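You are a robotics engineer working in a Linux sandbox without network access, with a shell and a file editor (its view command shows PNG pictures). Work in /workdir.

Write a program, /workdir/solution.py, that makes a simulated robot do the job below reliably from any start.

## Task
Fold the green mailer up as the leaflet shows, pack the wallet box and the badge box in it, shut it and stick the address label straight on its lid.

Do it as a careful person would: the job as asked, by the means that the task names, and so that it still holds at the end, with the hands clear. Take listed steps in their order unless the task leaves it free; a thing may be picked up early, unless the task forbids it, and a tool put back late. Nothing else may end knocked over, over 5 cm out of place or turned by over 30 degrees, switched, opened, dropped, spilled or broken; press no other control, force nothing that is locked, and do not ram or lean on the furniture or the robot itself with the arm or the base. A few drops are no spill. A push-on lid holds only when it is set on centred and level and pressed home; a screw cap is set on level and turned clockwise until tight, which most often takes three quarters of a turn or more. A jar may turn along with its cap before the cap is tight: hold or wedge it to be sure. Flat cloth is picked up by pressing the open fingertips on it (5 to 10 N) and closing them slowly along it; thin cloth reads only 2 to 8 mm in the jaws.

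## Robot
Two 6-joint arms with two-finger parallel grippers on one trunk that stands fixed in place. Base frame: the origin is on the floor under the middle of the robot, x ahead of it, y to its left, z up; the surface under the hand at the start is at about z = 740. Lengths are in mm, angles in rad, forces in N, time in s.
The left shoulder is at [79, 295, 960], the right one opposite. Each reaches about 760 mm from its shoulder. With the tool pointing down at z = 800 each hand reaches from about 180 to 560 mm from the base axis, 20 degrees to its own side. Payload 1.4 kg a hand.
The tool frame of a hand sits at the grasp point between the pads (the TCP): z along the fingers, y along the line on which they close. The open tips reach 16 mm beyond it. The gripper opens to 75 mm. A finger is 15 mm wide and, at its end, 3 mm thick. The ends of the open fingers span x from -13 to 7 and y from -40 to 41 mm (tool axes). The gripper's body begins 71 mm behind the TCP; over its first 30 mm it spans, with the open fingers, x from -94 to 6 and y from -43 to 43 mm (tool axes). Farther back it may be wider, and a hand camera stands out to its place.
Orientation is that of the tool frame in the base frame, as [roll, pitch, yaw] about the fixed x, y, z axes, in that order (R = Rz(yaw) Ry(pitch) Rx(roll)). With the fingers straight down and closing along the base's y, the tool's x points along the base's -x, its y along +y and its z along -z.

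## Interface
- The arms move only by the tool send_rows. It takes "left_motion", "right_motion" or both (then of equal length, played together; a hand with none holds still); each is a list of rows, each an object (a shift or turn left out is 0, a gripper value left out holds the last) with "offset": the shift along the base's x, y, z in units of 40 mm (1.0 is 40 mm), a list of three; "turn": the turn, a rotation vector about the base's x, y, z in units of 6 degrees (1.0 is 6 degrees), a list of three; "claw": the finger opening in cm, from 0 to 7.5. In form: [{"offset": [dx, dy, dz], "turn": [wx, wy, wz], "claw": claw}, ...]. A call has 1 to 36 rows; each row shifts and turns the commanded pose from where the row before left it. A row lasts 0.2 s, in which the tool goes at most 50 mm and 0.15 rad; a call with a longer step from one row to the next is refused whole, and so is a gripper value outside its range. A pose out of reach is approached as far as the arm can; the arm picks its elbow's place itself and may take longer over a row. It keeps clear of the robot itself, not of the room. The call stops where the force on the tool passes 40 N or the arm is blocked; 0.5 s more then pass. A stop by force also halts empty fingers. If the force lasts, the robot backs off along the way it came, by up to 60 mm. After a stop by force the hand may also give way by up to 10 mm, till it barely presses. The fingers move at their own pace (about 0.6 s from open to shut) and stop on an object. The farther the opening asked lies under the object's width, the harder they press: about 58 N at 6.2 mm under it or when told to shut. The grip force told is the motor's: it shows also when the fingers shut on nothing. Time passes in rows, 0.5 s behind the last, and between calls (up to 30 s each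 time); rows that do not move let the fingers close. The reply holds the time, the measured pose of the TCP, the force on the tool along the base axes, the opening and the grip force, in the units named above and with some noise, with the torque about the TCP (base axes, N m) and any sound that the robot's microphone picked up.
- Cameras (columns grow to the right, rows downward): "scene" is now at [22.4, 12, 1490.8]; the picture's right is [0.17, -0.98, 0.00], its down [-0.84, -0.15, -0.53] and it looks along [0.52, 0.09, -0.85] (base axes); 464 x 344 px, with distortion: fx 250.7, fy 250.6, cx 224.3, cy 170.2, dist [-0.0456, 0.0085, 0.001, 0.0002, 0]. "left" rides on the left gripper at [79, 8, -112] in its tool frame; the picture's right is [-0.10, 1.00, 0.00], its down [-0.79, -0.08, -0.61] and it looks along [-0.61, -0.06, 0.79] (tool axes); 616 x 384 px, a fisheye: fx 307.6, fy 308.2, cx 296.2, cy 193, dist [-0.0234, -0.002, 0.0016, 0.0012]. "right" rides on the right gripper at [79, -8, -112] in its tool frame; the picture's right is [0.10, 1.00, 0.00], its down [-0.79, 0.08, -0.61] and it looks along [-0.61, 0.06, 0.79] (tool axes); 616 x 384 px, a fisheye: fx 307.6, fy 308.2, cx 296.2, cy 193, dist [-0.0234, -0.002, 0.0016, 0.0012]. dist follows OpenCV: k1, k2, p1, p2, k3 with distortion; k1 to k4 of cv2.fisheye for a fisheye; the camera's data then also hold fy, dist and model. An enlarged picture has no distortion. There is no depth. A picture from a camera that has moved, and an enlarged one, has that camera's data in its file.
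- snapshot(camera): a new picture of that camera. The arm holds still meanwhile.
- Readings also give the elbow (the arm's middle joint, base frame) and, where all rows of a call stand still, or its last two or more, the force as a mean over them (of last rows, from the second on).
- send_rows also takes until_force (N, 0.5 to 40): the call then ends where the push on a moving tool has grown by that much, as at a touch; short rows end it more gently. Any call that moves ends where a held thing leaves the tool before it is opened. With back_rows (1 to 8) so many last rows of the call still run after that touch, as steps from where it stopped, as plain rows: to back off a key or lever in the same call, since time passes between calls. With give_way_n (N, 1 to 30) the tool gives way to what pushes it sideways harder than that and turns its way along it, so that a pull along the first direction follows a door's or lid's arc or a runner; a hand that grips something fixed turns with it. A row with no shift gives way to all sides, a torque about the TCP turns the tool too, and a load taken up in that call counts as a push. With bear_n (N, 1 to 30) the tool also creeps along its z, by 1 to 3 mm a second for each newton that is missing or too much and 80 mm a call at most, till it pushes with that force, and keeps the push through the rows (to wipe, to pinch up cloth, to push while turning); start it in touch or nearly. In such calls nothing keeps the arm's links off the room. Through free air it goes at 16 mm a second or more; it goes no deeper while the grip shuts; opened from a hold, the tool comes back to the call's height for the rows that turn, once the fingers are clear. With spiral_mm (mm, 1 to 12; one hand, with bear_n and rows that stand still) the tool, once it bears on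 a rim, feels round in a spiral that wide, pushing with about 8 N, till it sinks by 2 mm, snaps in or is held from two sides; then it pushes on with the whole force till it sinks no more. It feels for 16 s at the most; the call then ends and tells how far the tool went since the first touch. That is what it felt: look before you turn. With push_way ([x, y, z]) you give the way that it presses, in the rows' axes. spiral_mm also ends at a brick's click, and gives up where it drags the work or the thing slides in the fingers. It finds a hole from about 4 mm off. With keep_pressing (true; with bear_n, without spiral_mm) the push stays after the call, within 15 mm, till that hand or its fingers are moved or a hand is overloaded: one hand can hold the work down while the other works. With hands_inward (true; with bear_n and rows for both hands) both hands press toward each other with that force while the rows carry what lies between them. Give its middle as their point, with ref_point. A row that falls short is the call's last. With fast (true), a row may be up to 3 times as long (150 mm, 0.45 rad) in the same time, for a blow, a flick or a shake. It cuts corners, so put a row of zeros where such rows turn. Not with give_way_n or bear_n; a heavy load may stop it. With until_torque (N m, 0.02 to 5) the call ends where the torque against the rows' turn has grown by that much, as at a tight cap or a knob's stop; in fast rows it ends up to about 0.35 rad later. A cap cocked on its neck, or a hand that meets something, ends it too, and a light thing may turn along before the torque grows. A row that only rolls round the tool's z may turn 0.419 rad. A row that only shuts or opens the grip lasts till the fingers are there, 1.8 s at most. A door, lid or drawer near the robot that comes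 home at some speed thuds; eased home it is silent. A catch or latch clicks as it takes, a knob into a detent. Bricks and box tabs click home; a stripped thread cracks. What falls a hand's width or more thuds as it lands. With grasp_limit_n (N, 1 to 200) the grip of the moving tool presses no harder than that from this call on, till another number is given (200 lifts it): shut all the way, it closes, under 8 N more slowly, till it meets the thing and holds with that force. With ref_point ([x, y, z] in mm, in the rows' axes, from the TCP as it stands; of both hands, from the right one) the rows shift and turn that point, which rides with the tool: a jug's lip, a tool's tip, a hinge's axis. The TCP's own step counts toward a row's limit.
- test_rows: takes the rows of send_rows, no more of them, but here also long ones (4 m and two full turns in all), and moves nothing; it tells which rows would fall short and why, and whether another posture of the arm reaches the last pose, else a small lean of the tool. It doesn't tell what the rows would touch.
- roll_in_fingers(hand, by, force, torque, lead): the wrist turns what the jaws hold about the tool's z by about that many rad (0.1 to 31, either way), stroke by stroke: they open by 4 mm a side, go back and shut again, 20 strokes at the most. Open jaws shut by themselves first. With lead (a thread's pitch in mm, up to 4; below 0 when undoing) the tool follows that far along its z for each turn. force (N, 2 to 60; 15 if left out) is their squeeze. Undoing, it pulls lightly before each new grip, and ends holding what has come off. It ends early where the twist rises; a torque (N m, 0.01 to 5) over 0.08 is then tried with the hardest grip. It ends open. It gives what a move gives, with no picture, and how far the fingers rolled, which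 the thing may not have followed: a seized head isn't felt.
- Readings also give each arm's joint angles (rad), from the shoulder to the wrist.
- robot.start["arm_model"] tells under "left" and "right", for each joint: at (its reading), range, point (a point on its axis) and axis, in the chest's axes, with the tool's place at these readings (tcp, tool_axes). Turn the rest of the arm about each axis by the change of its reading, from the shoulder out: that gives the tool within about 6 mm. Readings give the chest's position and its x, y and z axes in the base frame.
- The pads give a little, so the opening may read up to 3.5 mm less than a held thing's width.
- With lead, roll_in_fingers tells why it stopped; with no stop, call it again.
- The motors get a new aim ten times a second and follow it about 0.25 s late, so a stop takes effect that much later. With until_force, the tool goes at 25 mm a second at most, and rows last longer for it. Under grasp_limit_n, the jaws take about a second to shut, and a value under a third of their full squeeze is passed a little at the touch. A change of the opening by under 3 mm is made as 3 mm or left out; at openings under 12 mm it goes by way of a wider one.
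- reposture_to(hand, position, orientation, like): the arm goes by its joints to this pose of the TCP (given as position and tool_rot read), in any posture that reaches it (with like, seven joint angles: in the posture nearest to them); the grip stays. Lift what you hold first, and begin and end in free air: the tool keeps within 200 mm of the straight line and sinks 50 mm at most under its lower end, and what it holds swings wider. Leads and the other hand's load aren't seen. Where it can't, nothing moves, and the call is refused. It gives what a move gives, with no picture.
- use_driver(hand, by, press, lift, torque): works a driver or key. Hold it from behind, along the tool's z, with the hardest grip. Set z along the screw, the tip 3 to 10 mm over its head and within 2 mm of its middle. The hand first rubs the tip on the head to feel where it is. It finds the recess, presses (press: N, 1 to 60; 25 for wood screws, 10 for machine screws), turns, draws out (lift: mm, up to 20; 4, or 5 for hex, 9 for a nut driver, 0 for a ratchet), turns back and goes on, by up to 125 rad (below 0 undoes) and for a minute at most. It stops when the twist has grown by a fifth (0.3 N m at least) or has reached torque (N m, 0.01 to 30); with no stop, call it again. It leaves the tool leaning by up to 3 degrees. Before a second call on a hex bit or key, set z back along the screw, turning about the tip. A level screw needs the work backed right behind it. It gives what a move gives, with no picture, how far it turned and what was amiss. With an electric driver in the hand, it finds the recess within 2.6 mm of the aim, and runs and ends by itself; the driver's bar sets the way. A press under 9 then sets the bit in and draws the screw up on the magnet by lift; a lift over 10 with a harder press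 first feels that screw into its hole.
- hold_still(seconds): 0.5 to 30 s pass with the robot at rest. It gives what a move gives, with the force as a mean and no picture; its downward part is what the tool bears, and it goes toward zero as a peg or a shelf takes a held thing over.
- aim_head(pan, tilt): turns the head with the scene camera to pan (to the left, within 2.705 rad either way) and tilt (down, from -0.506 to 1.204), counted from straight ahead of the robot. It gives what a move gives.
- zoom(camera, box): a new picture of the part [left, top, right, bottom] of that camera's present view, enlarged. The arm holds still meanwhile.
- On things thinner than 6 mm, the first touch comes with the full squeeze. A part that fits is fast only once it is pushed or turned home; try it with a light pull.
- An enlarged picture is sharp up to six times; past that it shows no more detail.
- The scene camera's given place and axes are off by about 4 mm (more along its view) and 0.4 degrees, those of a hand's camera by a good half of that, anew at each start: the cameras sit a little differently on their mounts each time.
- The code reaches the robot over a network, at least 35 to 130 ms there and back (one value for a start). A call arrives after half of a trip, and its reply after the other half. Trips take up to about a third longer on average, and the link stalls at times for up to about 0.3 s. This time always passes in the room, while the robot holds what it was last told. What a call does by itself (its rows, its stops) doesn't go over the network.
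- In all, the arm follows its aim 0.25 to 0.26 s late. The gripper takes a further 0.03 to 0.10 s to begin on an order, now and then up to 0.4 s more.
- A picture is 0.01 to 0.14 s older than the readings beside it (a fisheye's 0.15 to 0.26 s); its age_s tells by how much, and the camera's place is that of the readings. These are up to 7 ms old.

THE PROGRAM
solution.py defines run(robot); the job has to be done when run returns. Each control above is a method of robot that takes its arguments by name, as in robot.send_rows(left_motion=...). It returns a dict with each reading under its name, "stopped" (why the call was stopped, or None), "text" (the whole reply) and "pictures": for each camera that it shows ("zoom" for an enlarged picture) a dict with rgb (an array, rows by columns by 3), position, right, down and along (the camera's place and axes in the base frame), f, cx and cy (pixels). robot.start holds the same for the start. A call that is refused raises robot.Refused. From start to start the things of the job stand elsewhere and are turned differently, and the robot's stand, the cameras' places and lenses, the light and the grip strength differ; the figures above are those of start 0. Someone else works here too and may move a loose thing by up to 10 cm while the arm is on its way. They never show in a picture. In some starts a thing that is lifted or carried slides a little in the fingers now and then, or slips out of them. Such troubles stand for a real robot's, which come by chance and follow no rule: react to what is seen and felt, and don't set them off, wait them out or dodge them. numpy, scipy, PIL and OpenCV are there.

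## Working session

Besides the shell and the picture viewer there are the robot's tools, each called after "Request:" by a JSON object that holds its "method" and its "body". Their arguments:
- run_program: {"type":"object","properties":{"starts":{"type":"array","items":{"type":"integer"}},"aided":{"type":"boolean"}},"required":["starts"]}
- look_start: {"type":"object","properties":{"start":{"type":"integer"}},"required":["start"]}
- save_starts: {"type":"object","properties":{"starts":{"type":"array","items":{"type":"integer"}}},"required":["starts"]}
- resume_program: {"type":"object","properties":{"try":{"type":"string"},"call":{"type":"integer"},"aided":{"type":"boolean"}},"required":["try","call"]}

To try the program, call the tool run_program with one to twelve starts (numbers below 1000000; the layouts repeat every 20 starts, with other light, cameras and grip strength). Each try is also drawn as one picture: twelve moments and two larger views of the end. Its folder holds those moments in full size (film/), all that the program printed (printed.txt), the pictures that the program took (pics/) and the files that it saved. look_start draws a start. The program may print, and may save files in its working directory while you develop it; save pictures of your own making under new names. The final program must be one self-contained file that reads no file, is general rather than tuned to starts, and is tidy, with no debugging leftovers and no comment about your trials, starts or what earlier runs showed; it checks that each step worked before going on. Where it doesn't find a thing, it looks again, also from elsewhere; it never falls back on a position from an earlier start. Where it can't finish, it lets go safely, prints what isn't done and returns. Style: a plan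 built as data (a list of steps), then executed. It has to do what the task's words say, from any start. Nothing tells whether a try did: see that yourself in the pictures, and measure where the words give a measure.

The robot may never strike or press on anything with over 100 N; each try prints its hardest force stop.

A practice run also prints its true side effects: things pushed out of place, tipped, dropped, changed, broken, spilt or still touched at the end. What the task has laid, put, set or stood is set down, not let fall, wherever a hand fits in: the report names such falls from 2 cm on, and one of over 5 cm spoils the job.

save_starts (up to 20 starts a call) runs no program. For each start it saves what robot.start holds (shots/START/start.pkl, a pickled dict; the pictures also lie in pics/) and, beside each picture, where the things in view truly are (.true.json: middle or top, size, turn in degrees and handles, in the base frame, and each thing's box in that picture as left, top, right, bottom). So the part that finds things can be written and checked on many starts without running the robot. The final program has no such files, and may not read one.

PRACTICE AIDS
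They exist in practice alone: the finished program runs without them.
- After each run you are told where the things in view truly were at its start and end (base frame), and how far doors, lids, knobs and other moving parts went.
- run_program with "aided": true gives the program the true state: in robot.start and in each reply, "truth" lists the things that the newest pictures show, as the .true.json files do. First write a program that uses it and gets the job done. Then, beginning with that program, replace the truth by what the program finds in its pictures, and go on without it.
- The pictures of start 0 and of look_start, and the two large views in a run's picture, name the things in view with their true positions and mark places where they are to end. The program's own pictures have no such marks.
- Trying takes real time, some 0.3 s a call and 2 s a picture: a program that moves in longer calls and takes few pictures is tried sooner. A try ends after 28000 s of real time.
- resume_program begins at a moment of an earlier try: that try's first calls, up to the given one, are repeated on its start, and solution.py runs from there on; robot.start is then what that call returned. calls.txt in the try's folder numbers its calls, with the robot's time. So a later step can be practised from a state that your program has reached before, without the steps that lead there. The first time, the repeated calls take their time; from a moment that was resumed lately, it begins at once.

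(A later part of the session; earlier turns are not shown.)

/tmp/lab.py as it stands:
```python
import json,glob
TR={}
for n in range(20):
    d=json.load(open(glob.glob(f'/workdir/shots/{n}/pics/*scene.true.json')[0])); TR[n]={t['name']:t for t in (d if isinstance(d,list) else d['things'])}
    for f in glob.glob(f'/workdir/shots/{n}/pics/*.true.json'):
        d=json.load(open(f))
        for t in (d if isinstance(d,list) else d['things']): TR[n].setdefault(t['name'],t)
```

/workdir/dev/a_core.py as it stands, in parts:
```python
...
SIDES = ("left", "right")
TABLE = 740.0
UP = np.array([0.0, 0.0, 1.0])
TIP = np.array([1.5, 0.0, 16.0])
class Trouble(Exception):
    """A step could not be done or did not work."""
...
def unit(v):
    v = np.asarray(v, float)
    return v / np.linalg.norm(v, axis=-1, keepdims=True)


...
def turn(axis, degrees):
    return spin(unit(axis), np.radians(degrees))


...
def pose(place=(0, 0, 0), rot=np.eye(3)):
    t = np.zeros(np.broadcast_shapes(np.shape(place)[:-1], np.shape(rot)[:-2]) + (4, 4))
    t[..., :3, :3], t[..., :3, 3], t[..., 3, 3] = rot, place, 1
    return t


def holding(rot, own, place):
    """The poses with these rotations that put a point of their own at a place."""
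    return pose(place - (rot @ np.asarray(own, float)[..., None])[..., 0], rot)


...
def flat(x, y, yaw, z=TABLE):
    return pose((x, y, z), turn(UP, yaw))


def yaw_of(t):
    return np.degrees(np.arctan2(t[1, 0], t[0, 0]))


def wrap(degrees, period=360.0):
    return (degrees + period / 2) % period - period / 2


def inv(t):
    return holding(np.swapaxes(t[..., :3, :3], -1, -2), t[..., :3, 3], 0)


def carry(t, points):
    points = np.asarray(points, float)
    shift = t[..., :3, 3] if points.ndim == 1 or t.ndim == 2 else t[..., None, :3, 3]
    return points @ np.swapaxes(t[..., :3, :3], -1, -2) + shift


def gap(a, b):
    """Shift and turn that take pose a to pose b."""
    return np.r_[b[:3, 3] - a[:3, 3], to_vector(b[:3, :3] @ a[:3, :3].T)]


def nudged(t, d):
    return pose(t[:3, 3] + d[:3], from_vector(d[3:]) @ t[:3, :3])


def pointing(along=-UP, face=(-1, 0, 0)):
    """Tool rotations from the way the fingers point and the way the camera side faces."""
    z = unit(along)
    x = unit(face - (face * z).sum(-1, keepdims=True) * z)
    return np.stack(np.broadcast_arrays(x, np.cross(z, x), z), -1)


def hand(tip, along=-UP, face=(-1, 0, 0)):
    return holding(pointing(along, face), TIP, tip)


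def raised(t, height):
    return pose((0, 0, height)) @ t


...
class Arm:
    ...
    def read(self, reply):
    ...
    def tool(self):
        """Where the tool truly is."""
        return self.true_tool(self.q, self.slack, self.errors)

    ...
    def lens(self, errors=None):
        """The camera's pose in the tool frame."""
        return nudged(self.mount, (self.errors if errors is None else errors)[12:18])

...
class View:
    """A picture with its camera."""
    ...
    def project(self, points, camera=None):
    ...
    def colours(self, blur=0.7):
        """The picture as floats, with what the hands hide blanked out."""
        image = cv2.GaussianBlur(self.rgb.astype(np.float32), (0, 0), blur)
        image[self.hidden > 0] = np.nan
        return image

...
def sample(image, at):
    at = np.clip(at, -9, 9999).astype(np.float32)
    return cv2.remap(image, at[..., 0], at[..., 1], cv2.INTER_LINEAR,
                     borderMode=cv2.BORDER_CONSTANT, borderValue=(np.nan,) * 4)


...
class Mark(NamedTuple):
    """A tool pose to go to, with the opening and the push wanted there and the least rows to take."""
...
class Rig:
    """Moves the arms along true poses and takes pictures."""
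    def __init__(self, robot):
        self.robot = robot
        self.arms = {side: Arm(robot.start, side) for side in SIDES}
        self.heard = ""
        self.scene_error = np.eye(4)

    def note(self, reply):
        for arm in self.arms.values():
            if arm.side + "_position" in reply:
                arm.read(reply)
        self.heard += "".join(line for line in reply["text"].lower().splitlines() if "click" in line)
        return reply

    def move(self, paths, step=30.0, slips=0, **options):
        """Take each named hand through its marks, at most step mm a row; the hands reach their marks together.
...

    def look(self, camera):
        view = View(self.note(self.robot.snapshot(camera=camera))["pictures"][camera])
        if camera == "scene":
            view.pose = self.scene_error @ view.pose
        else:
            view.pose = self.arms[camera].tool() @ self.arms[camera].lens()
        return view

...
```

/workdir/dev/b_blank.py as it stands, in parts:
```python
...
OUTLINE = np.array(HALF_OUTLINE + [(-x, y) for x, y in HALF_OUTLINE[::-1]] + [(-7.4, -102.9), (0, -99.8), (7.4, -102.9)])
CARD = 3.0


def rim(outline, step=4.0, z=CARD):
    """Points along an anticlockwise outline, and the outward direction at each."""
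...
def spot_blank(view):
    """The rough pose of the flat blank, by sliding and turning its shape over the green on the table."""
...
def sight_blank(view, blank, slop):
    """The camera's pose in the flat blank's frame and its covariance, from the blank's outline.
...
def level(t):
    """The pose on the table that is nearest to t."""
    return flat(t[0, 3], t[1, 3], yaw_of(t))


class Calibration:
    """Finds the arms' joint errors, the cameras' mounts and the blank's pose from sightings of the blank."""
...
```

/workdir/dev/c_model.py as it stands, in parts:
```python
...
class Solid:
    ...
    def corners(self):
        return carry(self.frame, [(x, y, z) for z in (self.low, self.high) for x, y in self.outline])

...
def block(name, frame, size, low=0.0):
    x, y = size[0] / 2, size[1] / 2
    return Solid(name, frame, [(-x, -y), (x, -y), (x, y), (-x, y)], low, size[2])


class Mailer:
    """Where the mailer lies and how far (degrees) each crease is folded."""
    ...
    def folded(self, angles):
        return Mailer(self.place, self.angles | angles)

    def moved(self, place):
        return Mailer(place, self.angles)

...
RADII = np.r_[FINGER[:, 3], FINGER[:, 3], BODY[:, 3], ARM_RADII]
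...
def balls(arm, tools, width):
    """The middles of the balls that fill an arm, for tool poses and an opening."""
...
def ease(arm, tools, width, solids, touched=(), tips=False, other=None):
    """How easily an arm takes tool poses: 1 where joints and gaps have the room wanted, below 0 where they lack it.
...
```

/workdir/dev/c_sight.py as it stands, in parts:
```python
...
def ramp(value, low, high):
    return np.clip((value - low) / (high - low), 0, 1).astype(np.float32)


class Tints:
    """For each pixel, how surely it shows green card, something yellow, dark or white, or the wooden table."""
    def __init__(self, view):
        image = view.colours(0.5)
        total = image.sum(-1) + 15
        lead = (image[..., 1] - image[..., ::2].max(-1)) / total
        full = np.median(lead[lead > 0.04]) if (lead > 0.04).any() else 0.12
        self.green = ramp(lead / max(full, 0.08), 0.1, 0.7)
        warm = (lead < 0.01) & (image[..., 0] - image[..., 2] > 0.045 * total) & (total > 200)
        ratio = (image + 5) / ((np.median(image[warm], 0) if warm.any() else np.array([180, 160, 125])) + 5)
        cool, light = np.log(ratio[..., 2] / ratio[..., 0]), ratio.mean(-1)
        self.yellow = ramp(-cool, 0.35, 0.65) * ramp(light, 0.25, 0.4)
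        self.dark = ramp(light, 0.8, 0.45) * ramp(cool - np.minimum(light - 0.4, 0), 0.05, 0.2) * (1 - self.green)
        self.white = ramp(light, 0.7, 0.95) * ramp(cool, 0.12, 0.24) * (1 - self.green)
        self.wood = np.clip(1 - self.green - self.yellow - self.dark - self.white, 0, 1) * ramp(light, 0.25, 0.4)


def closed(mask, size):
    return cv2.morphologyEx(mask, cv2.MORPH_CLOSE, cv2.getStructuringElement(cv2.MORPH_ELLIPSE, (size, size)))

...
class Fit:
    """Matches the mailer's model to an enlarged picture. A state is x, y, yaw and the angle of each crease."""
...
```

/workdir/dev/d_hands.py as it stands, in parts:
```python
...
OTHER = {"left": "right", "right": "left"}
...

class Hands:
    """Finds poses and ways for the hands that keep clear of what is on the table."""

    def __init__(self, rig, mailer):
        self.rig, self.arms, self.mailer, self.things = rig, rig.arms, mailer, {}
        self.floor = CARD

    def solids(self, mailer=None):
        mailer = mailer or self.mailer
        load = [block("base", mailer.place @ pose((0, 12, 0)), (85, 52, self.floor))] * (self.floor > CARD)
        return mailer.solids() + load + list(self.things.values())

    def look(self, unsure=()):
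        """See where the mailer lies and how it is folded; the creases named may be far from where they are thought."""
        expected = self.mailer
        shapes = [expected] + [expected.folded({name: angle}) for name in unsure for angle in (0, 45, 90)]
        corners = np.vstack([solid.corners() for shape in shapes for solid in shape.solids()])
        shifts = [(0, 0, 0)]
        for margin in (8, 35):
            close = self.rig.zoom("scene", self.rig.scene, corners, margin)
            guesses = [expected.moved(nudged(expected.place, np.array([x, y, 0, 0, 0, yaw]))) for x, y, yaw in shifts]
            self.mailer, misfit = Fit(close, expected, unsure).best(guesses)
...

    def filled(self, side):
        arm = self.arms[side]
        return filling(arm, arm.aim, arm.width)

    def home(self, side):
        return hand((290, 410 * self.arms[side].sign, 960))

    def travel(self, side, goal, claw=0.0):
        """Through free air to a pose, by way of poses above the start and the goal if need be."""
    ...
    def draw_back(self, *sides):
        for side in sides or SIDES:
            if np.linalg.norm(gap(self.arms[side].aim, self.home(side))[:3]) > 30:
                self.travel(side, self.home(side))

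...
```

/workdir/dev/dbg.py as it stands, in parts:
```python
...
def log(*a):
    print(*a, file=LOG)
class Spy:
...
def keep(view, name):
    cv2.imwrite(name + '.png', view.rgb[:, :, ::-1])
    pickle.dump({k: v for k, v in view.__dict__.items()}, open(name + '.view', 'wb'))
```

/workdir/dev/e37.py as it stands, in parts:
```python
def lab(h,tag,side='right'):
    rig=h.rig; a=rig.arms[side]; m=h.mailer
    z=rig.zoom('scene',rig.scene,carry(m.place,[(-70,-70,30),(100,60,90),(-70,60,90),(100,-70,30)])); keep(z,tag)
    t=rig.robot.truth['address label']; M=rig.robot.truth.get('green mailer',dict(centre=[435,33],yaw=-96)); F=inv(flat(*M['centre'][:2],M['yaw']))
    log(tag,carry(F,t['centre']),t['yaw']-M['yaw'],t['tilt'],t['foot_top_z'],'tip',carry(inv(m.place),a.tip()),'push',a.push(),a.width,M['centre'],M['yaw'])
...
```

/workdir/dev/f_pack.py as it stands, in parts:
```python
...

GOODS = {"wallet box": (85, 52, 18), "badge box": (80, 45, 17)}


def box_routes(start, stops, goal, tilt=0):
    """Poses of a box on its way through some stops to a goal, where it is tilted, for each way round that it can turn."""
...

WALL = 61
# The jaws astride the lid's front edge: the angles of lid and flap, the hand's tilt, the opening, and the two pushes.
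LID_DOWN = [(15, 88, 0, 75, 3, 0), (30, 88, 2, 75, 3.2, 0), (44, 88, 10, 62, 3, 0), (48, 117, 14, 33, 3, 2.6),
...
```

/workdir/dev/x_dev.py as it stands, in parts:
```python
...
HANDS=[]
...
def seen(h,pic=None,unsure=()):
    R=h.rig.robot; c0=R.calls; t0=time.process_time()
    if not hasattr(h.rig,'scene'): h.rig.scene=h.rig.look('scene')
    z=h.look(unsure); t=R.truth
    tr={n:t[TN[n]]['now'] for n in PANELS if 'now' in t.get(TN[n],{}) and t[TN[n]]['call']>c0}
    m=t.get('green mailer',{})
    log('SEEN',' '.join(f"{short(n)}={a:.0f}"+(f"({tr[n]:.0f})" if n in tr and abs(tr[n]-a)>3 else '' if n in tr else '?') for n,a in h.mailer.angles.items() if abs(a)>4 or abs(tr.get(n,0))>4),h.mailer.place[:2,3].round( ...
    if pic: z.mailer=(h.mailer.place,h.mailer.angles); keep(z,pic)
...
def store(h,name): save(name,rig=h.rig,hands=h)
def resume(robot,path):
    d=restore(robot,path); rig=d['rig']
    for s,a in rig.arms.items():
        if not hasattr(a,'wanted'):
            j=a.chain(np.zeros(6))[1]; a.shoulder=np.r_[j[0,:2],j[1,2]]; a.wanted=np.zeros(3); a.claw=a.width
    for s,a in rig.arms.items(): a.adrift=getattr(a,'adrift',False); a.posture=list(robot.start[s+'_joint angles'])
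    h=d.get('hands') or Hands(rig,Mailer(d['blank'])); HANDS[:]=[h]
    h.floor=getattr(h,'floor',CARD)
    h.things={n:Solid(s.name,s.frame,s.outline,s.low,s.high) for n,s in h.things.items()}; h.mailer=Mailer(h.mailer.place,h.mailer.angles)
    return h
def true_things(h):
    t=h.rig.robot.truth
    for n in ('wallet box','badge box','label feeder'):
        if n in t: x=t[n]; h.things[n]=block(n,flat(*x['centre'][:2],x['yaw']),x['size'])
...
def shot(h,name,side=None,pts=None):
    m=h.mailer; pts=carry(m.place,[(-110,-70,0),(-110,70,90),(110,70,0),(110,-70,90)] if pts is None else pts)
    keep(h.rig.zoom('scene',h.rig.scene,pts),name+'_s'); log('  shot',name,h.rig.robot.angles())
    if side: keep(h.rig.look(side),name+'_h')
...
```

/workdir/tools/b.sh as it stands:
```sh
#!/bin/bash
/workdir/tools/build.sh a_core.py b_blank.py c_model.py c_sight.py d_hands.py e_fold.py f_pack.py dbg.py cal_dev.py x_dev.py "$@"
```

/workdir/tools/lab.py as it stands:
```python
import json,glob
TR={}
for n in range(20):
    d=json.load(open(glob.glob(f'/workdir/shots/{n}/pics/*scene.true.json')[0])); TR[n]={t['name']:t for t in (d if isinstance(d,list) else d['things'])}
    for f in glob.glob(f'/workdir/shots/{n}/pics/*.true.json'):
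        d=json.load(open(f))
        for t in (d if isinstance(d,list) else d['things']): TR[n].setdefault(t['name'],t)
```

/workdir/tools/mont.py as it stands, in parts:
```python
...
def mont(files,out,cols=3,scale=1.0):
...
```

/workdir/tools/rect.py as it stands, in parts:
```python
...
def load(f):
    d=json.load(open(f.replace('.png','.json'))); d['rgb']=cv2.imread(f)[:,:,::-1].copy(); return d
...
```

```bash
cd /workdir; python3 - <<'EOF'
p='/workdir/dev/c_sight.py'; s=open(p).read()
s=s.replace('''        image = view.colours(0.5)
        total = image.sum(-1) + 15''','''        image, self.known = cv2.GaussianBlur(view.rgb.astype(np.float32), (0, 0), 0.5), view.hidden == 0
        total = image.sum(-1) + 15''')
s=s.replace('''ramp(light, 0.25, 0.4)


def closed''','''ramp(light, 0.25, 0.4)

    def votes(self, tint):
        """For each pixel: 1 for the tint, -1 for card or table, 0 for what is hidden or may be print."""
        return (getattr(self, tint) - self.wood - self.green * (tint != "green")) * self.known


def closed''')
open(p,'w').write(s)
p='/workdir/dev/f_pack.py'; s=open(p).read()
s=s.replace('''GOODS = {"wallet box": (85, 52, 18), "badge box": (80, 45, 17)}


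''','')
s=s.replace('WALL = 61\n','')
open(p,'w').write(s)
p='/workdir/dev/b_blank.py'; s=open(p).read()
s=s.replace('CARD = 3.0\n','CARD, WALL = 3.0, 61.0\n')
open(p,'w').write(s)
EOF
cat > dev/c_things.py <<'EOF'


# ---------------------------------------------------------------- seeing the other things

GOODS = {"wallet box": (85, 52, 18), "badge box": (80, 45, 17)}
COLOURS = {"wallet box": "dark", "badge box": "yellow"}
LABEL, FEEDER = (60, 85, 0), (120, 118, 75)
CELL = 4.0
XS, YS = np.arange(-100, 1100, CELL), np.arange(-850, 950, CELL)


def laid_out(view, image, z=TABLE):
    """An image of a view's size laid out on a level plane; rows follow YS and columns XS."""
    x, y = np.meshgrid(XS, YS)
    return np.nan_to_num(sample(image.astype(np.float32), view.project(np.stack([x, y, 0 * x + z], -1))))


def hide(view, points, radii=None):
    """Note that balls, or else the hull of the points, cover part of a view."""
    at = view.project(points).clip(-5000, 5000).astype(np.int32)
    if radii is None:
        cv2.fillConvexPoly(view.hidden, cv2.convexHull(at), 1)
        return
    depths = carry(inv(view.pose), points)[:, 2]
    for place, depth, radius in zip(at.tolist(), depths, radii):
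        if depth > radius:
            cv2.circle(view.hidden, place, int(view.focal[0] * radius / depth + 1), 1, -1)


def spot(layers, yaws, z=TABLE):
    """Slide and turn outlines over laid-out votes. Gives the best pose and its score, which is 1 at most."""
    half = int(max(np.linalg.norm(outline, axis=1).max() for _, outline in layers) / CELL) + 5
    best = (-1.0, None)
    for yaw in yaws:
        total = 0
        for votes, outline in layers:
            shape = np.zeros((2 * half + 1,) * 2, np.uint8)
            cv2.fillPoly(shape, [np.round(outline @ flat(0, 0, yaw)[:2, :2].T / CELL + half).astype(np.int32)], 1)
            stamp = shape - 0.7 * (cv2.dilate(shape, np.ones((7, 7))) - shape)
            total = total + cv2.matchTemplate(votes, stamp.astype(np.float32), cv2.TM_CCORR) / (shape + stamp * (stamp < 0) * -1).sum()
        _, score, _, (col, row) = cv2.minMaxLoc(total / len(layers))
        if score > best[0]:
            best = (score, flat(XS[col + half], YS[row + half], yaw, z))
    return best[::-1]


def match(view, votes, corners, guess):
    """Slide and turn a convex thing till it covers the most votes. Gives its pose and the mean vote on it."""
    def covered(place):
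        shape = np.zeros(votes.shape, np.uint8)
        at = view.project(carry(place, corners)).clip(-2000, 2000)
        cv2.fillConvexPoly(shape, cv2.convexHull(np.round(at * 16).astype(np.int32)), 255, cv2.LINE_AA, 4)
        return (votes * shape).sum(), shape.sum() + 1

    moves = np.array([(x, y, 0, 0, 0, yaw / 45) for x in (0, -1, 1) for y in (0, -1, 1) for yaw in (0, -1, 1)])
    for step in (8, 8, 4, 4, 2, 2, 1, 1, 0.5, 0.5, 0.25):
        guess = max((nudged(guess, move * step) for move in moves), key=lambda place: covered(place)[0])
    return guess, np.divide(*covered(guess))


def table_edges(view):
    """The x of the table's near edge and the y of its left one."""
    tints = Tints(view)
    top = laid_out(view, (tints.wood + tints.green + tints.yellow - 0.5) * tints.known)
    near = XS[top[np.abs(YS - 100) < 350][:, XS < 450].sum(0)[::-1].cumsum()[::-1].argmax()]
    return near, YS[YS > 0][top[YS > 0][:, np.abs(XS - near - 200) < 180].sum(1).cumsum().argmax()]


def spot_leaflet(view, near):
    """The leaflet as a block, from its white foot, which is the nearest long white line behind the work."""
    tints = Tints(view)
    white = laid_out(view, (2 * tints.white - 1) * tints.known) * (XS > near + 250) * (np.abs(YS - 50) < 500)[:, None]
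    foot = block("leaflet", pose(), (300, 16, 0)).outline
    place, score = spot([(white, foot)], range(-120, -59, 3))
    return place, score


def spot_label(view):
    tints, top = Tints(view), TABLE + FEEDER[2]
    white, dark = (laid_out(view, (2 * tint - 1) * tints.known, top) for tint in (tints.white, tints.dark))
    around = np.array([(-60, -19), (-32, -19), (-32, 44), (32, 44), (32, -19), (60, -19), (60, 99), (-60, 99)])
    return spot([(white, block("label", pose(), LABEL).outline), (dark, around)], range(-180, 180, 5), top)


def spot_box(view, name, within):
    """within marks the cells of the table where the box is looked for."""
    tints, size = Tints(view), GOODS[name]
    votes = laid_out(view, tints.votes(COLOURS[name]), TABLE + size[2] / 2) * within
    return spot([(votes, block(name, pose(), size).outline)], range(0, 180, 6))
EOF
sed -i 's/c_sight.py d_hands/c_sight.py c_things.py d_hands/' tools/b.sh; tools/b.sh e37.py
cat > /tmp/t.py <<'EOF'
exec(open('/workdir/tools/env.py').read()); exec(open('/workdir/tools/lab.py').read())
from mont import mont
class R: pass
fs=[]
for n in range(20):
    R.start=pickle.load(open(f'/workdir/shots/{n}/start.pkl','rb')); rig=Rig(R); v=View(R.start['pictures']['scene'])
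    for a in rig.arms.values(): hide(v,balls(a,a.tool(),a.width),RADII*1.15+4)
    t0=time.time(); near,left=table_edges(v); within=(XS>near-15)*(XS<near+480)*((YS<left+15)&(YS>-450))[:,None]
    def cmp(r,name,per): 
        t=TR[n].get(name); return f"{name[:3]} {r[1]:.2f} {np.round(r[0][:2,3]-t['centre'][:2])} {wrap(yaw_of(r[0])-t['yaw'],per):.0f}" if t else ''
    L=spot_label(v); lf=spot_leaflet(v,near)
    hide(v,block('f',L[0]@pose((0,40,-75)),(135,133,80)).corners())
    print(n,near,left,cmp(L,'address label',360),*[cmp(spot_box(v,b,within),b,180) for b in GOODS],'leaf',lf[0][:2,3],round(yaw_of(lf[0])),round(lf[1],2),round(time.time()-t0,1))
    t=Tints(v); im=np.dstack([laid_out(v,v.rgb[...,c]*(1-0.6*v.hidden)) for c in (2,1,0)]).astype(np.uint8)
    cv2.line(im,(int((near+100)/4),0),(int((near+100)/4),450),(0,0,255)); cv2.line(im,(0,int((left+850)/4)),(300,int((left+850)/4)),(0,0,255))
    cv2.imwrite(f'/tmp/t{n}.png',np.rot90(im)[:,::-1][:-50]); fs.append(f'/tmp/t{n}.png')
mont(fs,'/tmp/m.png',5,0.9)
EOF
cp /tmp/t.py tools/t4.py; python3 tools/t4.py
```

```text
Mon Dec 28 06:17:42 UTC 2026
0 248.0 574.0 add 0.38 [ 475. -189.] 83 wal 0.55 [-119. -472.] -9 bad 0.51 [-9.  8.] 1 leaf [728. 254.] -93 0.32 0.6
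1 200.0 614.0 add 0.43 [ 408. -179.] 76 wal 0.56 [  60. -527.] 87 bad 0.27 [-142.  -41.] 24 leaf [ 796. -354.] -117 0.22 0.5
2 188.0 366.0 add 0.38 [ 5. -7.] 6 wal 0.74 [-1. -5.] 1 bad 0.43 [ -8. -11.] 1 leaf [772. 378.] -66 0.35 0.5
3 188.0 606.0 add 0.42 [ 360. -189.] -173 wal 0.84 [2. 6.] -1 bad 0.41 [-23.  -6.] 86 leaf [ 744. -314.] -117 0.23 0.5
4 188.0 558.0 add 0.49 [0. 4.] 4 wal 0.70 [-4.  4.] -3 bad 0.59 [-1.  3.] -1 leaf [584. 118.] -81 0.28 0.5
5 200.0 542.0 add 0.45 [ 547. -135.] 79 wal 0.78 [ 1. -7.] -3 bad 0.36 [-303.  -20.] 35 leaf [668.  82.] -114 0.19 0.5
6 200.0 498.0 add 0.39 [ 397. -303.] -84 wal 0.31 [6. 0.] -8 bad 0.49 [  8. -11.] 45 leaf [440.  82.] -90 0.23 0.5
7 200.0 662.0 add 0.48 [ 351. -272.] 94 wal 0.72 [4. 9.] 0 bad 0.34 [ 118. -174.] -90 leaf [ 716. -314.] -114 0.37 0.5
8 256.0 658.0 add 0.40 [ 365. -277.] 62 wal 0.58 [7. 4.] -7 bad 0.50 [7. 9.] -0 leaf [496. 278.] -90 0.23 0.5
9 184.0 538.0 add 0.40 [-2. -3.] -3 wal 0.76 [-8. -5.] 3 bad 0.31 [-124.  -63.] -24 leaf [616.  18.] -84 0.28 0.5
10 244.0 554.0 add 0.34 [-444.  773.] -66 wal 0.55 [2. 1.] -6 bad 0.35 [-1.  2.] 2 leaf [708. 170.] -78 0.24 0.5
11 196.0 506.0 add 0.44 [ 321. -113.] 132 wal 0.82 [-2.  6.] 4 bad 0.54 [-4.  1.] 1 leaf [684.  54.] -93 0.24 0.5
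12 292.0 490.0 add 0.40 [-520.  680.] 148 wal 0.61 [-8. -4.] 3 bad 0.22 [-183.  -19.] 70 leaf [772.  58.] -87 0.37 0.5
13 196.0 522.0 add 0.68 [ 0. -2.] 5 wal 0.79 [ 8. -2.] -3 bad 0.43 [ 6. -3.] 3 leaf [600.  58.] -90 0.37 0.5
14 288.0 594.0 add 0.39 [453. 529.] 80 wal 0.76 [-2. -3.] -2 bad 0.52 [-7. -9.] -2 leaf [764.  94.] -96 0.28 0.5
15 196.0 486.0 add 0.58 [  3. -10.] 4 wal 0.77 [ 5. -8.] 1 bad 0.39 [ -1. -14.] -7 leaf [ 628. -102.] -99 0.31 0.5
16 248.0 498.0 add 0.36 [ 510. -125.] 116 wal 0.49 [ -14. -618.] -34 bad 0.32 [-3. -6.] -56 leaf [740. 102.] -93 0.25 0.5
17 200.0 566.0 add 0.40 [ 403. -282.] -66 wal 0.66 [5. 8.] 3 bad 0.38 [0. 3.] 4 leaf [688. 122.] -96 0.46 0.5
18 192.0 550.0 add 0.45 [465. 500.] -149 wal 0.80 [ 0. -1.] -3 bad 0.36 [-3.  1.] -5 leaf [432. 182.] -90 0.22 0.5
19 188.0 502.0 add 0.43 [ 469. -231.] 139 wal 0.77 [5. 3.] 6 bad 0.31 [-154. -107.] 32 leaf [428. 182.] -90 0.19 0.5
```

View /tmp/m.png

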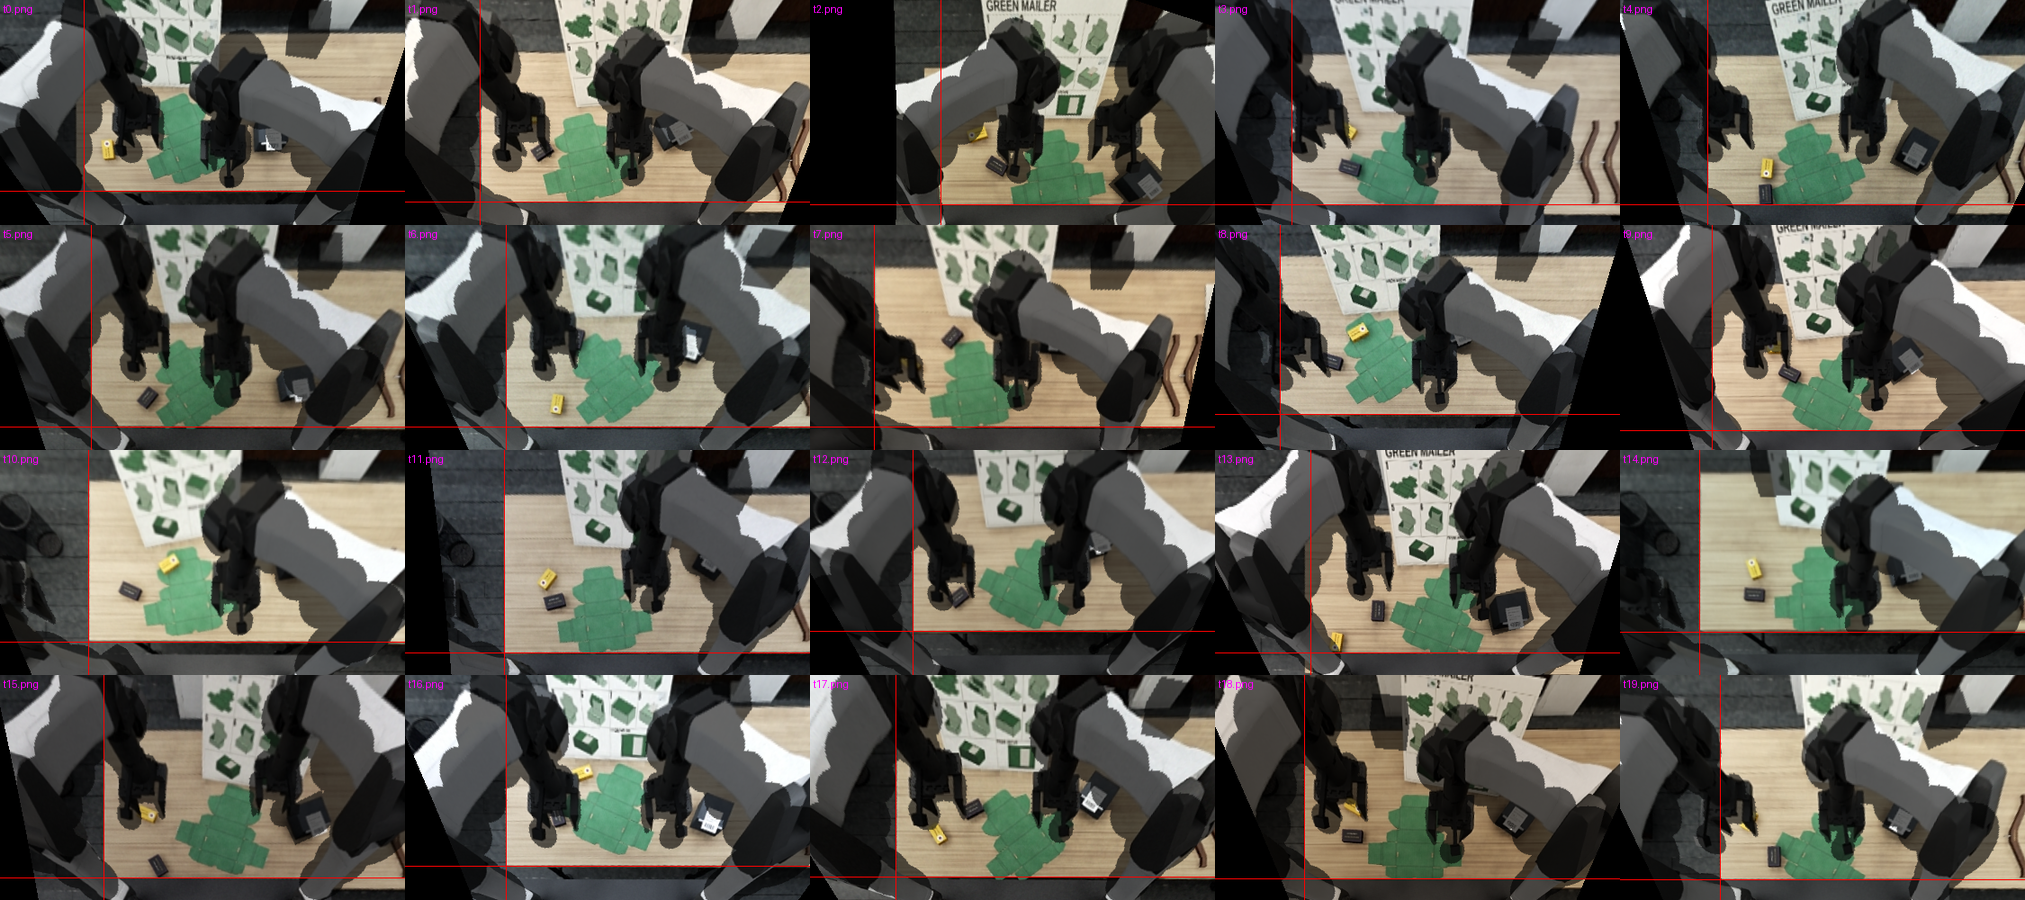

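```bash
cd /workdir; python3 - <<'EOF'
p='/workdir/dev/c_things.py'; s=open(p).read()
i=s.index('def spot_leaflet')
s=s[:i]+'''def spot_leaflet(view, near):
    """The pose of the white leaflet that stands behind the work, 40 mm behind its foot."""
    within = (np.abs(XS - near - 480) < 200) * (np.abs(YS - 50) < 500)[:, None]
    votes = laid_out(view, Tints(view).votes("white")) * within
    return spot([(votes, block("leaflet", pose(), (350, 80, 0)).outline)], range(-120, -59, 3))


def spot_label(view, within):
    tints, top = Tints(view), TABLE + FEEDER[2]
    white, dark = (laid_out(view, (2 * tint - 1) * tints.known, top) * within for tint in (tints.white, tints.dark))
    around = np.array([(-60, -19), (-32, -19), (-32, 44), (32, 44), (32, -19), (60, -19), (60, 99), (-60, 99)])
    return spot([(white, block("label", pose(), LABEL).outline), (dark, around)], range(-180, 180, 5), top)


def spot_box(view, name, within):
    size = GOODS[name]
    votes = laid_out(view, Tints(view).votes(COLOURS[name]), TABLE + size[2] / 2) * within
    return spot([(votes, block(name, pose(), size).outline)], range(0, 180, 6))
'''
open(p,'w').write(s)

p='/workdir/dev/a_core.py'; s=open(p).read()
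s=s.replace('''        self.scene_error = np.eye(4)
''','''        self.head_error, self.pan = np.eye(4), None
''')
i=s.index('    def look(self, camera)')
s=s[:i]+'''    def aim_head(self, pan):
        if pan != self.pan:
            self.note(self.robot.aim_head(pan=pan, tilt=1.05))
            self.pan = pan

    def look(self, camera):
        view = View(self.note(self.robot.snapshot(camera=camera))["pictures"][camera])
        view.camera, view.told = camera, view.pose
        if camera == "scene":
            view.pose, self.scene = view.pose @ self.head_error, view
        else:
            view.pose = self.arms[camera].tool() @ self.arms[camera].lens()
        return view

    def zoom(self, view, points, margin=6):
        """An enlarged picture of the part of a view that holds the points."""
        at, size = view.project(points), np.array(view.rgb.shape[1::-1], float)
        low, high = at.min(0) - margin, at.max(0) + margin
        half = size * np.clip(((high - low) / size).max(), 1 / 6, 1) / 2
        middle = np.clip((low + high) / 2, half, size - half)
        reply = self.robot.zoom(camera=view.camera, box=np.r_[middle - half, middle + half].tolist())
        close = View(reply["pictures"]["zoom"])
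        close.pose = view.pose @ inv(view.told) @ close.pose
        return close
'''
open(p,'w').write(s)

p='/workdir/dev/d_hands.py'; s=open(p).read()
i=s.index('class Hands:'); j=s.index('    def filled(self')
s=s[:i]+'''class Hands:
    """Finds poses and ways for the hands that keep clear of what is on the table."""

    def __init__(self, rig, mailer=None):
        self.rig, self.arms, self.mailer, self.things = rig, rig.arms, mailer, {}
        self.floor, self.near, self.left = CARD, None, None

    def solids(self, mailer=None):
        mailer, things = mailer or self.mailer, list(self.things.values())
        if mailer is None:
            return things
        return mailer.solids() + [block("base", mailer.place @ pose((0, 12, 0)), (85, 52, self.floor))] * (self.floor > CARD) + things

'''+s[j:]
s=s.replace("return hand((290, 410 * self.arms[side].sign, 960))","return hand((265, 455 * self.arms[side].sign, 960))")
open(p,'w').write(s)
EOF
cat > dev/d_look.py <<'EOF'


# ---------------------------------------------------------------- looking

def without_arms(hands, view):
    """A view with the arms marked as hiding what lies behind them."""
    for arm in hands.arms.values():
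        points = balls(arm, arm.tool(), arm.width)
        hide(view, np.vstack([points, points[-7:-2] + 45 * UP]), np.r_[RADII, RADII[-7:-2]] * 1.15 + 4)
    return view


def lookout(hands, side, target, heading, steep, distance, width=0.0):
    """A pose in which a hand's camera looks at a target along about a heading and downward by so many degrees."""
    arm, tools = hands.arms[side], []
    toward = unit((arm.shoulder - target) * (1, 1, 0))
    for shift, extra in ((0, 0), (40, 0), (0, 10), (80, 0), (40, 15), (120, 0), (80, 25)):
        rot = turn(UP, heading) @ turn((0, 1, 0), steep + extra + 24 - 90) @ pointing()
        sight = turn(UP, heading) @ turn((0, 1, 0), steep + extra) @ (distance, 0, 0)
        tool = holding(rot, arm.mount[:3, 3], target + shift * toward - sight)
        tools.append(raised(tool, max(0, TABLE + 60 - carry(tool, TIP)[2])))
    scores = ease(arm, np.array(tools), width, [], other=hands.filled(OTHER[side]))
    for solid in hands.solids():
        scores = np.minimum(scores, (solid.distance(balls(arm, np.array(tools), width)) - RADII).min(1) / 40)
    return tools[(scores > 0.7).argmax()] if scores.max() > 0.7 else None


def bearing(arm, point):
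    return np.degrees(np.arctan2(*(point - arm.shoulder)[1::-1]))


def views(hands):
    """Pictures of the table: from the head, turned this way and that, and then from each hand."""
    for pan in (0, 0.3, -0.3):
        hands.rig.aim_head(pan)
        yield without_arms(hands, hands.rig.look("scene"))
    for side, arm in hands.arms.items():
        target = np.array([430, 230 * arm.sign, TABLE])
        tool = lookout(hands, side, target, bearing(arm, target), 70, 380)
        if tool is not None:
            hands.travel(side, tool)
            yield without_arms(hands, hands.rig.look(side))
            hands.draw_back(side)


def search(hands, name, finder):
    """What a finder makes of the first picture in which it finds something."""
    for view in views(hands):
        found = finder(view)
        if found is not None:
            hands.draw_back()
            hands.rig.aim_head(0)
            return found
    raise Trouble(f"the {name} isn't to be seen")


def on_table(hands, right=-650):
    """Marks the cells of the table, up to some y on the right, that are within reach."""
    return (np.abs(XS - hands.near - 260) < 280) * ((YS < hands.left + 20) & (YS > right))[:, None]


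def close_look(hands, view, solid, tint):
    """The pose of a thing of some tint from an enlarged picture, or None if it isn't about where the solid is."""
    close = without_arms(hands, hands.rig.zoom(view, solid.corners(), 12))
    corners = carry(inv(solid.frame), solid.corners())
    place, share = match(close, Tints(close).votes(tint), corners, solid.frame)
    return place if share > 0.4 else None


def find_label(hands):
    def finder(view):
        place, score = spot_label(view, on_table(hands))
        return close_look(hands, view, block("label", place, LABEL), "white") if score > 0.3 else None

    place = search(hands, "label", finder)
    hands.things["feeder"] = block("feeder", place @ pose((0, 40, -FEEDER[2])), FEEDER)
    return place


def find_box(hands, name):
    def finder(view):
        if "feeder" in hands.things:
            hide(view, block("feeder", hands.things["feeder"].frame, np.add(FEEDER, 16)).corners())
        place, score = spot_box(view, name, on_table(hands, -450))
        return close_look(hands, view, block(name, place, GOODS[name]), COLOURS[name]) if score > 0.3 else None

    hands.things[name] = block(name, search(hands, name, finder), GOODS[name])


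def find_blank(hands):
    """Find the flat blank, the edges of the table and the leaflet."""
    def finder(view):
        place = spot_blank(view)
        if place is not None:
            hands.near, hands.left = table_edges(view)
            leaflet = spot_leaflet(view, hands.near)[0] @ pose((0, 40, 0))
            hands.things["leaflet"] = block("leaflet", leaflet, (370, 160, 290))
        return place

    hands.mailer = Mailer(search(hands, "green mailer", finder))


def look(hands, unsure=()):
    """See where the mailer lies and how it is folded; the creases named may be far from where they are thought."""
    expected = hands.mailer
    shapes = [expected] + [expected.folded({name: angle}) for name in unsure for angle in (0, 45, 90)]
    corners = np.vstack([solid.corners() for shape in shapes for solid in shape.solids()])
    shifts = [(0, 0, 0)]
    for margin in (8, 35):
        close = hands.rig.zoom(hands.rig.scene, corners, margin)
        guesses = [expected.moved(nudged(expected.place, np.array([x, y, 0, 0, 0, yaw]))) for x, y, yaw in shifts]
        hands.mailer, misfit = Fit(close, expected, unsure).best(guesses)
        if misfit < 0.03:
            return close
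        shifts = [(x, y, yaw) for x in (-60, 0, 60) for y in (-60, 0, 60) for yaw in (-0.3, 0, 0.3)]
    raise Trouble("the mailer can't be made out")


# Each sighting: how far the camera is swung round the blank, how steeply it looks down, and from how far.
TOUR = ((0, 62, 270), (-70, 55, 230), (-35, 85, 240), (35, 45, 230), (80, 70, 230), (30, 88, 210), (0, 45, 200))


def calibrate(hands):
    """Look at the flat blank from many sides, to learn where the hands and the cameras truly are."""
    rig = hands.rig
    scene = rig.look("scene")
    close = rig.zoom(scene, carry(hands.mailer.place, rim(OUTLINE)[0]))
    from_head = sight_blank(close, hands.mailer.place, 2)
    if from_head is None:
        raise Trouble("the outline of the blank can't be made out")
    calibration = Calibration(rig, level(close.pose @ inv(from_head[0])))
    for side, arm in rig.arms.items():
        middle, count = carry(calibration.blank, (0, 40, 0)), 0
        for swing, steep, distance in TOUR:
            tool = lookout(hands, side, middle, bearing(arm, middle) + swing * arm.sign, steep, distance)
            if tool is not None:
                hands.travel(side, tool)
                count += calibration.add(side, rig.look(side))
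        hands.draw_back(side)
        if count < 3:
            raise Trouble(f"the {side} hand's camera doesn't see enough of the blank")
    hands.mailer = Mailer(calibration.blank)
    rig.head_error = inv(scene.told) @ calibration.blank @ from_head[0] @ inv(close.pose) @ scene.pose
    rig.look("scene")
EOF
python3 - <<'EOF'
p='/workdir/dev/x_dev.py'; s=open(p).read()
s=s.replace("z=h.look(unsure)","z=look(h,unsure)").replace("h.rig.zoom('scene',h.rig.scene,pts)","h.rig.zoom(h.rig.scene,pts)")
s=s.replace("    h=d.get('hands')","""    if not hasattr(rig,'head_error'):
        P=inv(rig.scene_error)@rig.scene.pose; rig.scene.told=P; rig.scene.camera='scene'; rig.head_error=inv(P)@rig.scene.pose; rig.pan=0
    h=d.get('hands')""")
s=s.replace("    h.floor=getattr(h,'floor',CARD)\n","    h.floor=getattr(h,'floor',CARD); h.near=getattr(h,'near',290); h.left=getattr(h,'left',594)\n")
open(p,'w').write(s)
EOF
sed -i 's/d_hands.py e_fold/d_hands.py d_look.py e_fold/; s/ cal_dev.py//' tools/b.sh
cat > dev/e38.py <<'EOF'
_add=Calibration.add
def add(c,side,view):
    before=view.pose; ok=_add(c,side,view)
    log(side[0],ok, gap(before,c.blank@c.sightings[-1][3])*[1,1,1,57,57,57] if ok else '')
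    if not ok: keep(view,f'bad{c.rig.robot.calls}')
    return ok
Calibration.add=add
def off(h,name,place,per=180):
    t=h.rig.robot.truth.get(name)
    log(name,place[:2,3].round(),t and (place[:2,3]-t['centre'][:2]).round(),t and round(wrap(yaw_of(place)-t['yaw'],per),1))
def run(robot):
    rig=Rig(Spy(robot)); h=Hands(rig); HANDS[:]=[]
    rig.move({s:[Mark(h.home(s),0)]*2 for s in SIDES})
    find_blank(h); keep(rig.scene,'scene'); log('edges',h.near,h.left,'leaflet',h.things['leaflet'].frame[:2,3],yaw_of(h.things['leaflet'].frame))
    for n,size in (('address label',LABEL),*GOODS.items()):
        t=rig.robot.truth[n]; keep(rig.zoom(rig.scene,block(n,flat(*t['centre'][:2],t['yaw'],t['foot_top_z'][0]),size).corners(),12),n.split()[0])
    for n in ('address label',*GOODS):
        try: off(h,n,find_label(h) if n=='address label' else (find_box(h,n),h.things[n].frame)[1],360 if 'label' in n else 180)
        except Trouble as e: log('TROUBLE',e)
    true_things(h); h.things.pop('label feeder',0)
    calibrate(h); off(h,'green mailer',h.mailer.place,360)
    log('head',gap(np.eye(4),rig.head_error)*[1,1,1,57,57,57],'cpu',time.process_time())
    store(h,'cal')
EOF
tools/b.sh e38.py; python3 tools/dry.py '
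exec(open("tools/lab.py").read())
for n in range(20):
    t=TR[n]["green mailer"]; h=H(*t["centre"][:2],t["yaw"]); l=TR[n]["address label"]
    h.things["f"]=block("f",flat(*l["centre"][:2],l["yaw"])@pose((0,40,0)),FEEDER); h.things["l"]=block("l",flat(t["centre"][0]+380,t["centre"][1],-90),(370,160,290))
    mid=carry(h.mailer.place,(0,40,0))
    print(n,["".join("1" if lookout(h,s,mid,bearing(a,mid)+sw*a.sign,st_,d) is not None else "." for sw,st_,d in TOUR) for s,a in rig.arms.items()],end=" ")
'
```

```text
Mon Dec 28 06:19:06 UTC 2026
0 ['1111111', '11.11.1'] 1 ['1111111', '11.11.1'] 2 ['11.11.1', '1111111'] 3 ['1111111', '11.11.1'] 4 ['1111111', '1111111'] 5 ['1111111', '11.11.1'] 6 ['1111111', '11111.1'] 7 ['1111111', '11.11.1'] 8 ['1111111', '.1.1..1'] 9 ['1111111', '1111111'] 10 ['1111111', '11.11.1'] 11 ['1111111', '1111111'] 12 ['11.11.1', '11.11.1'] 13 ['1111111', '1111111'] 14 ['1111111', '11.11.1'] 15 ['11111.1', '1111111'] 16 ['11.11.1', '11.11.1'] 17 ['1111111', '1111111'] 18 ['1111111', '1111111'] 19 ['1111111', '1111111'] 
```

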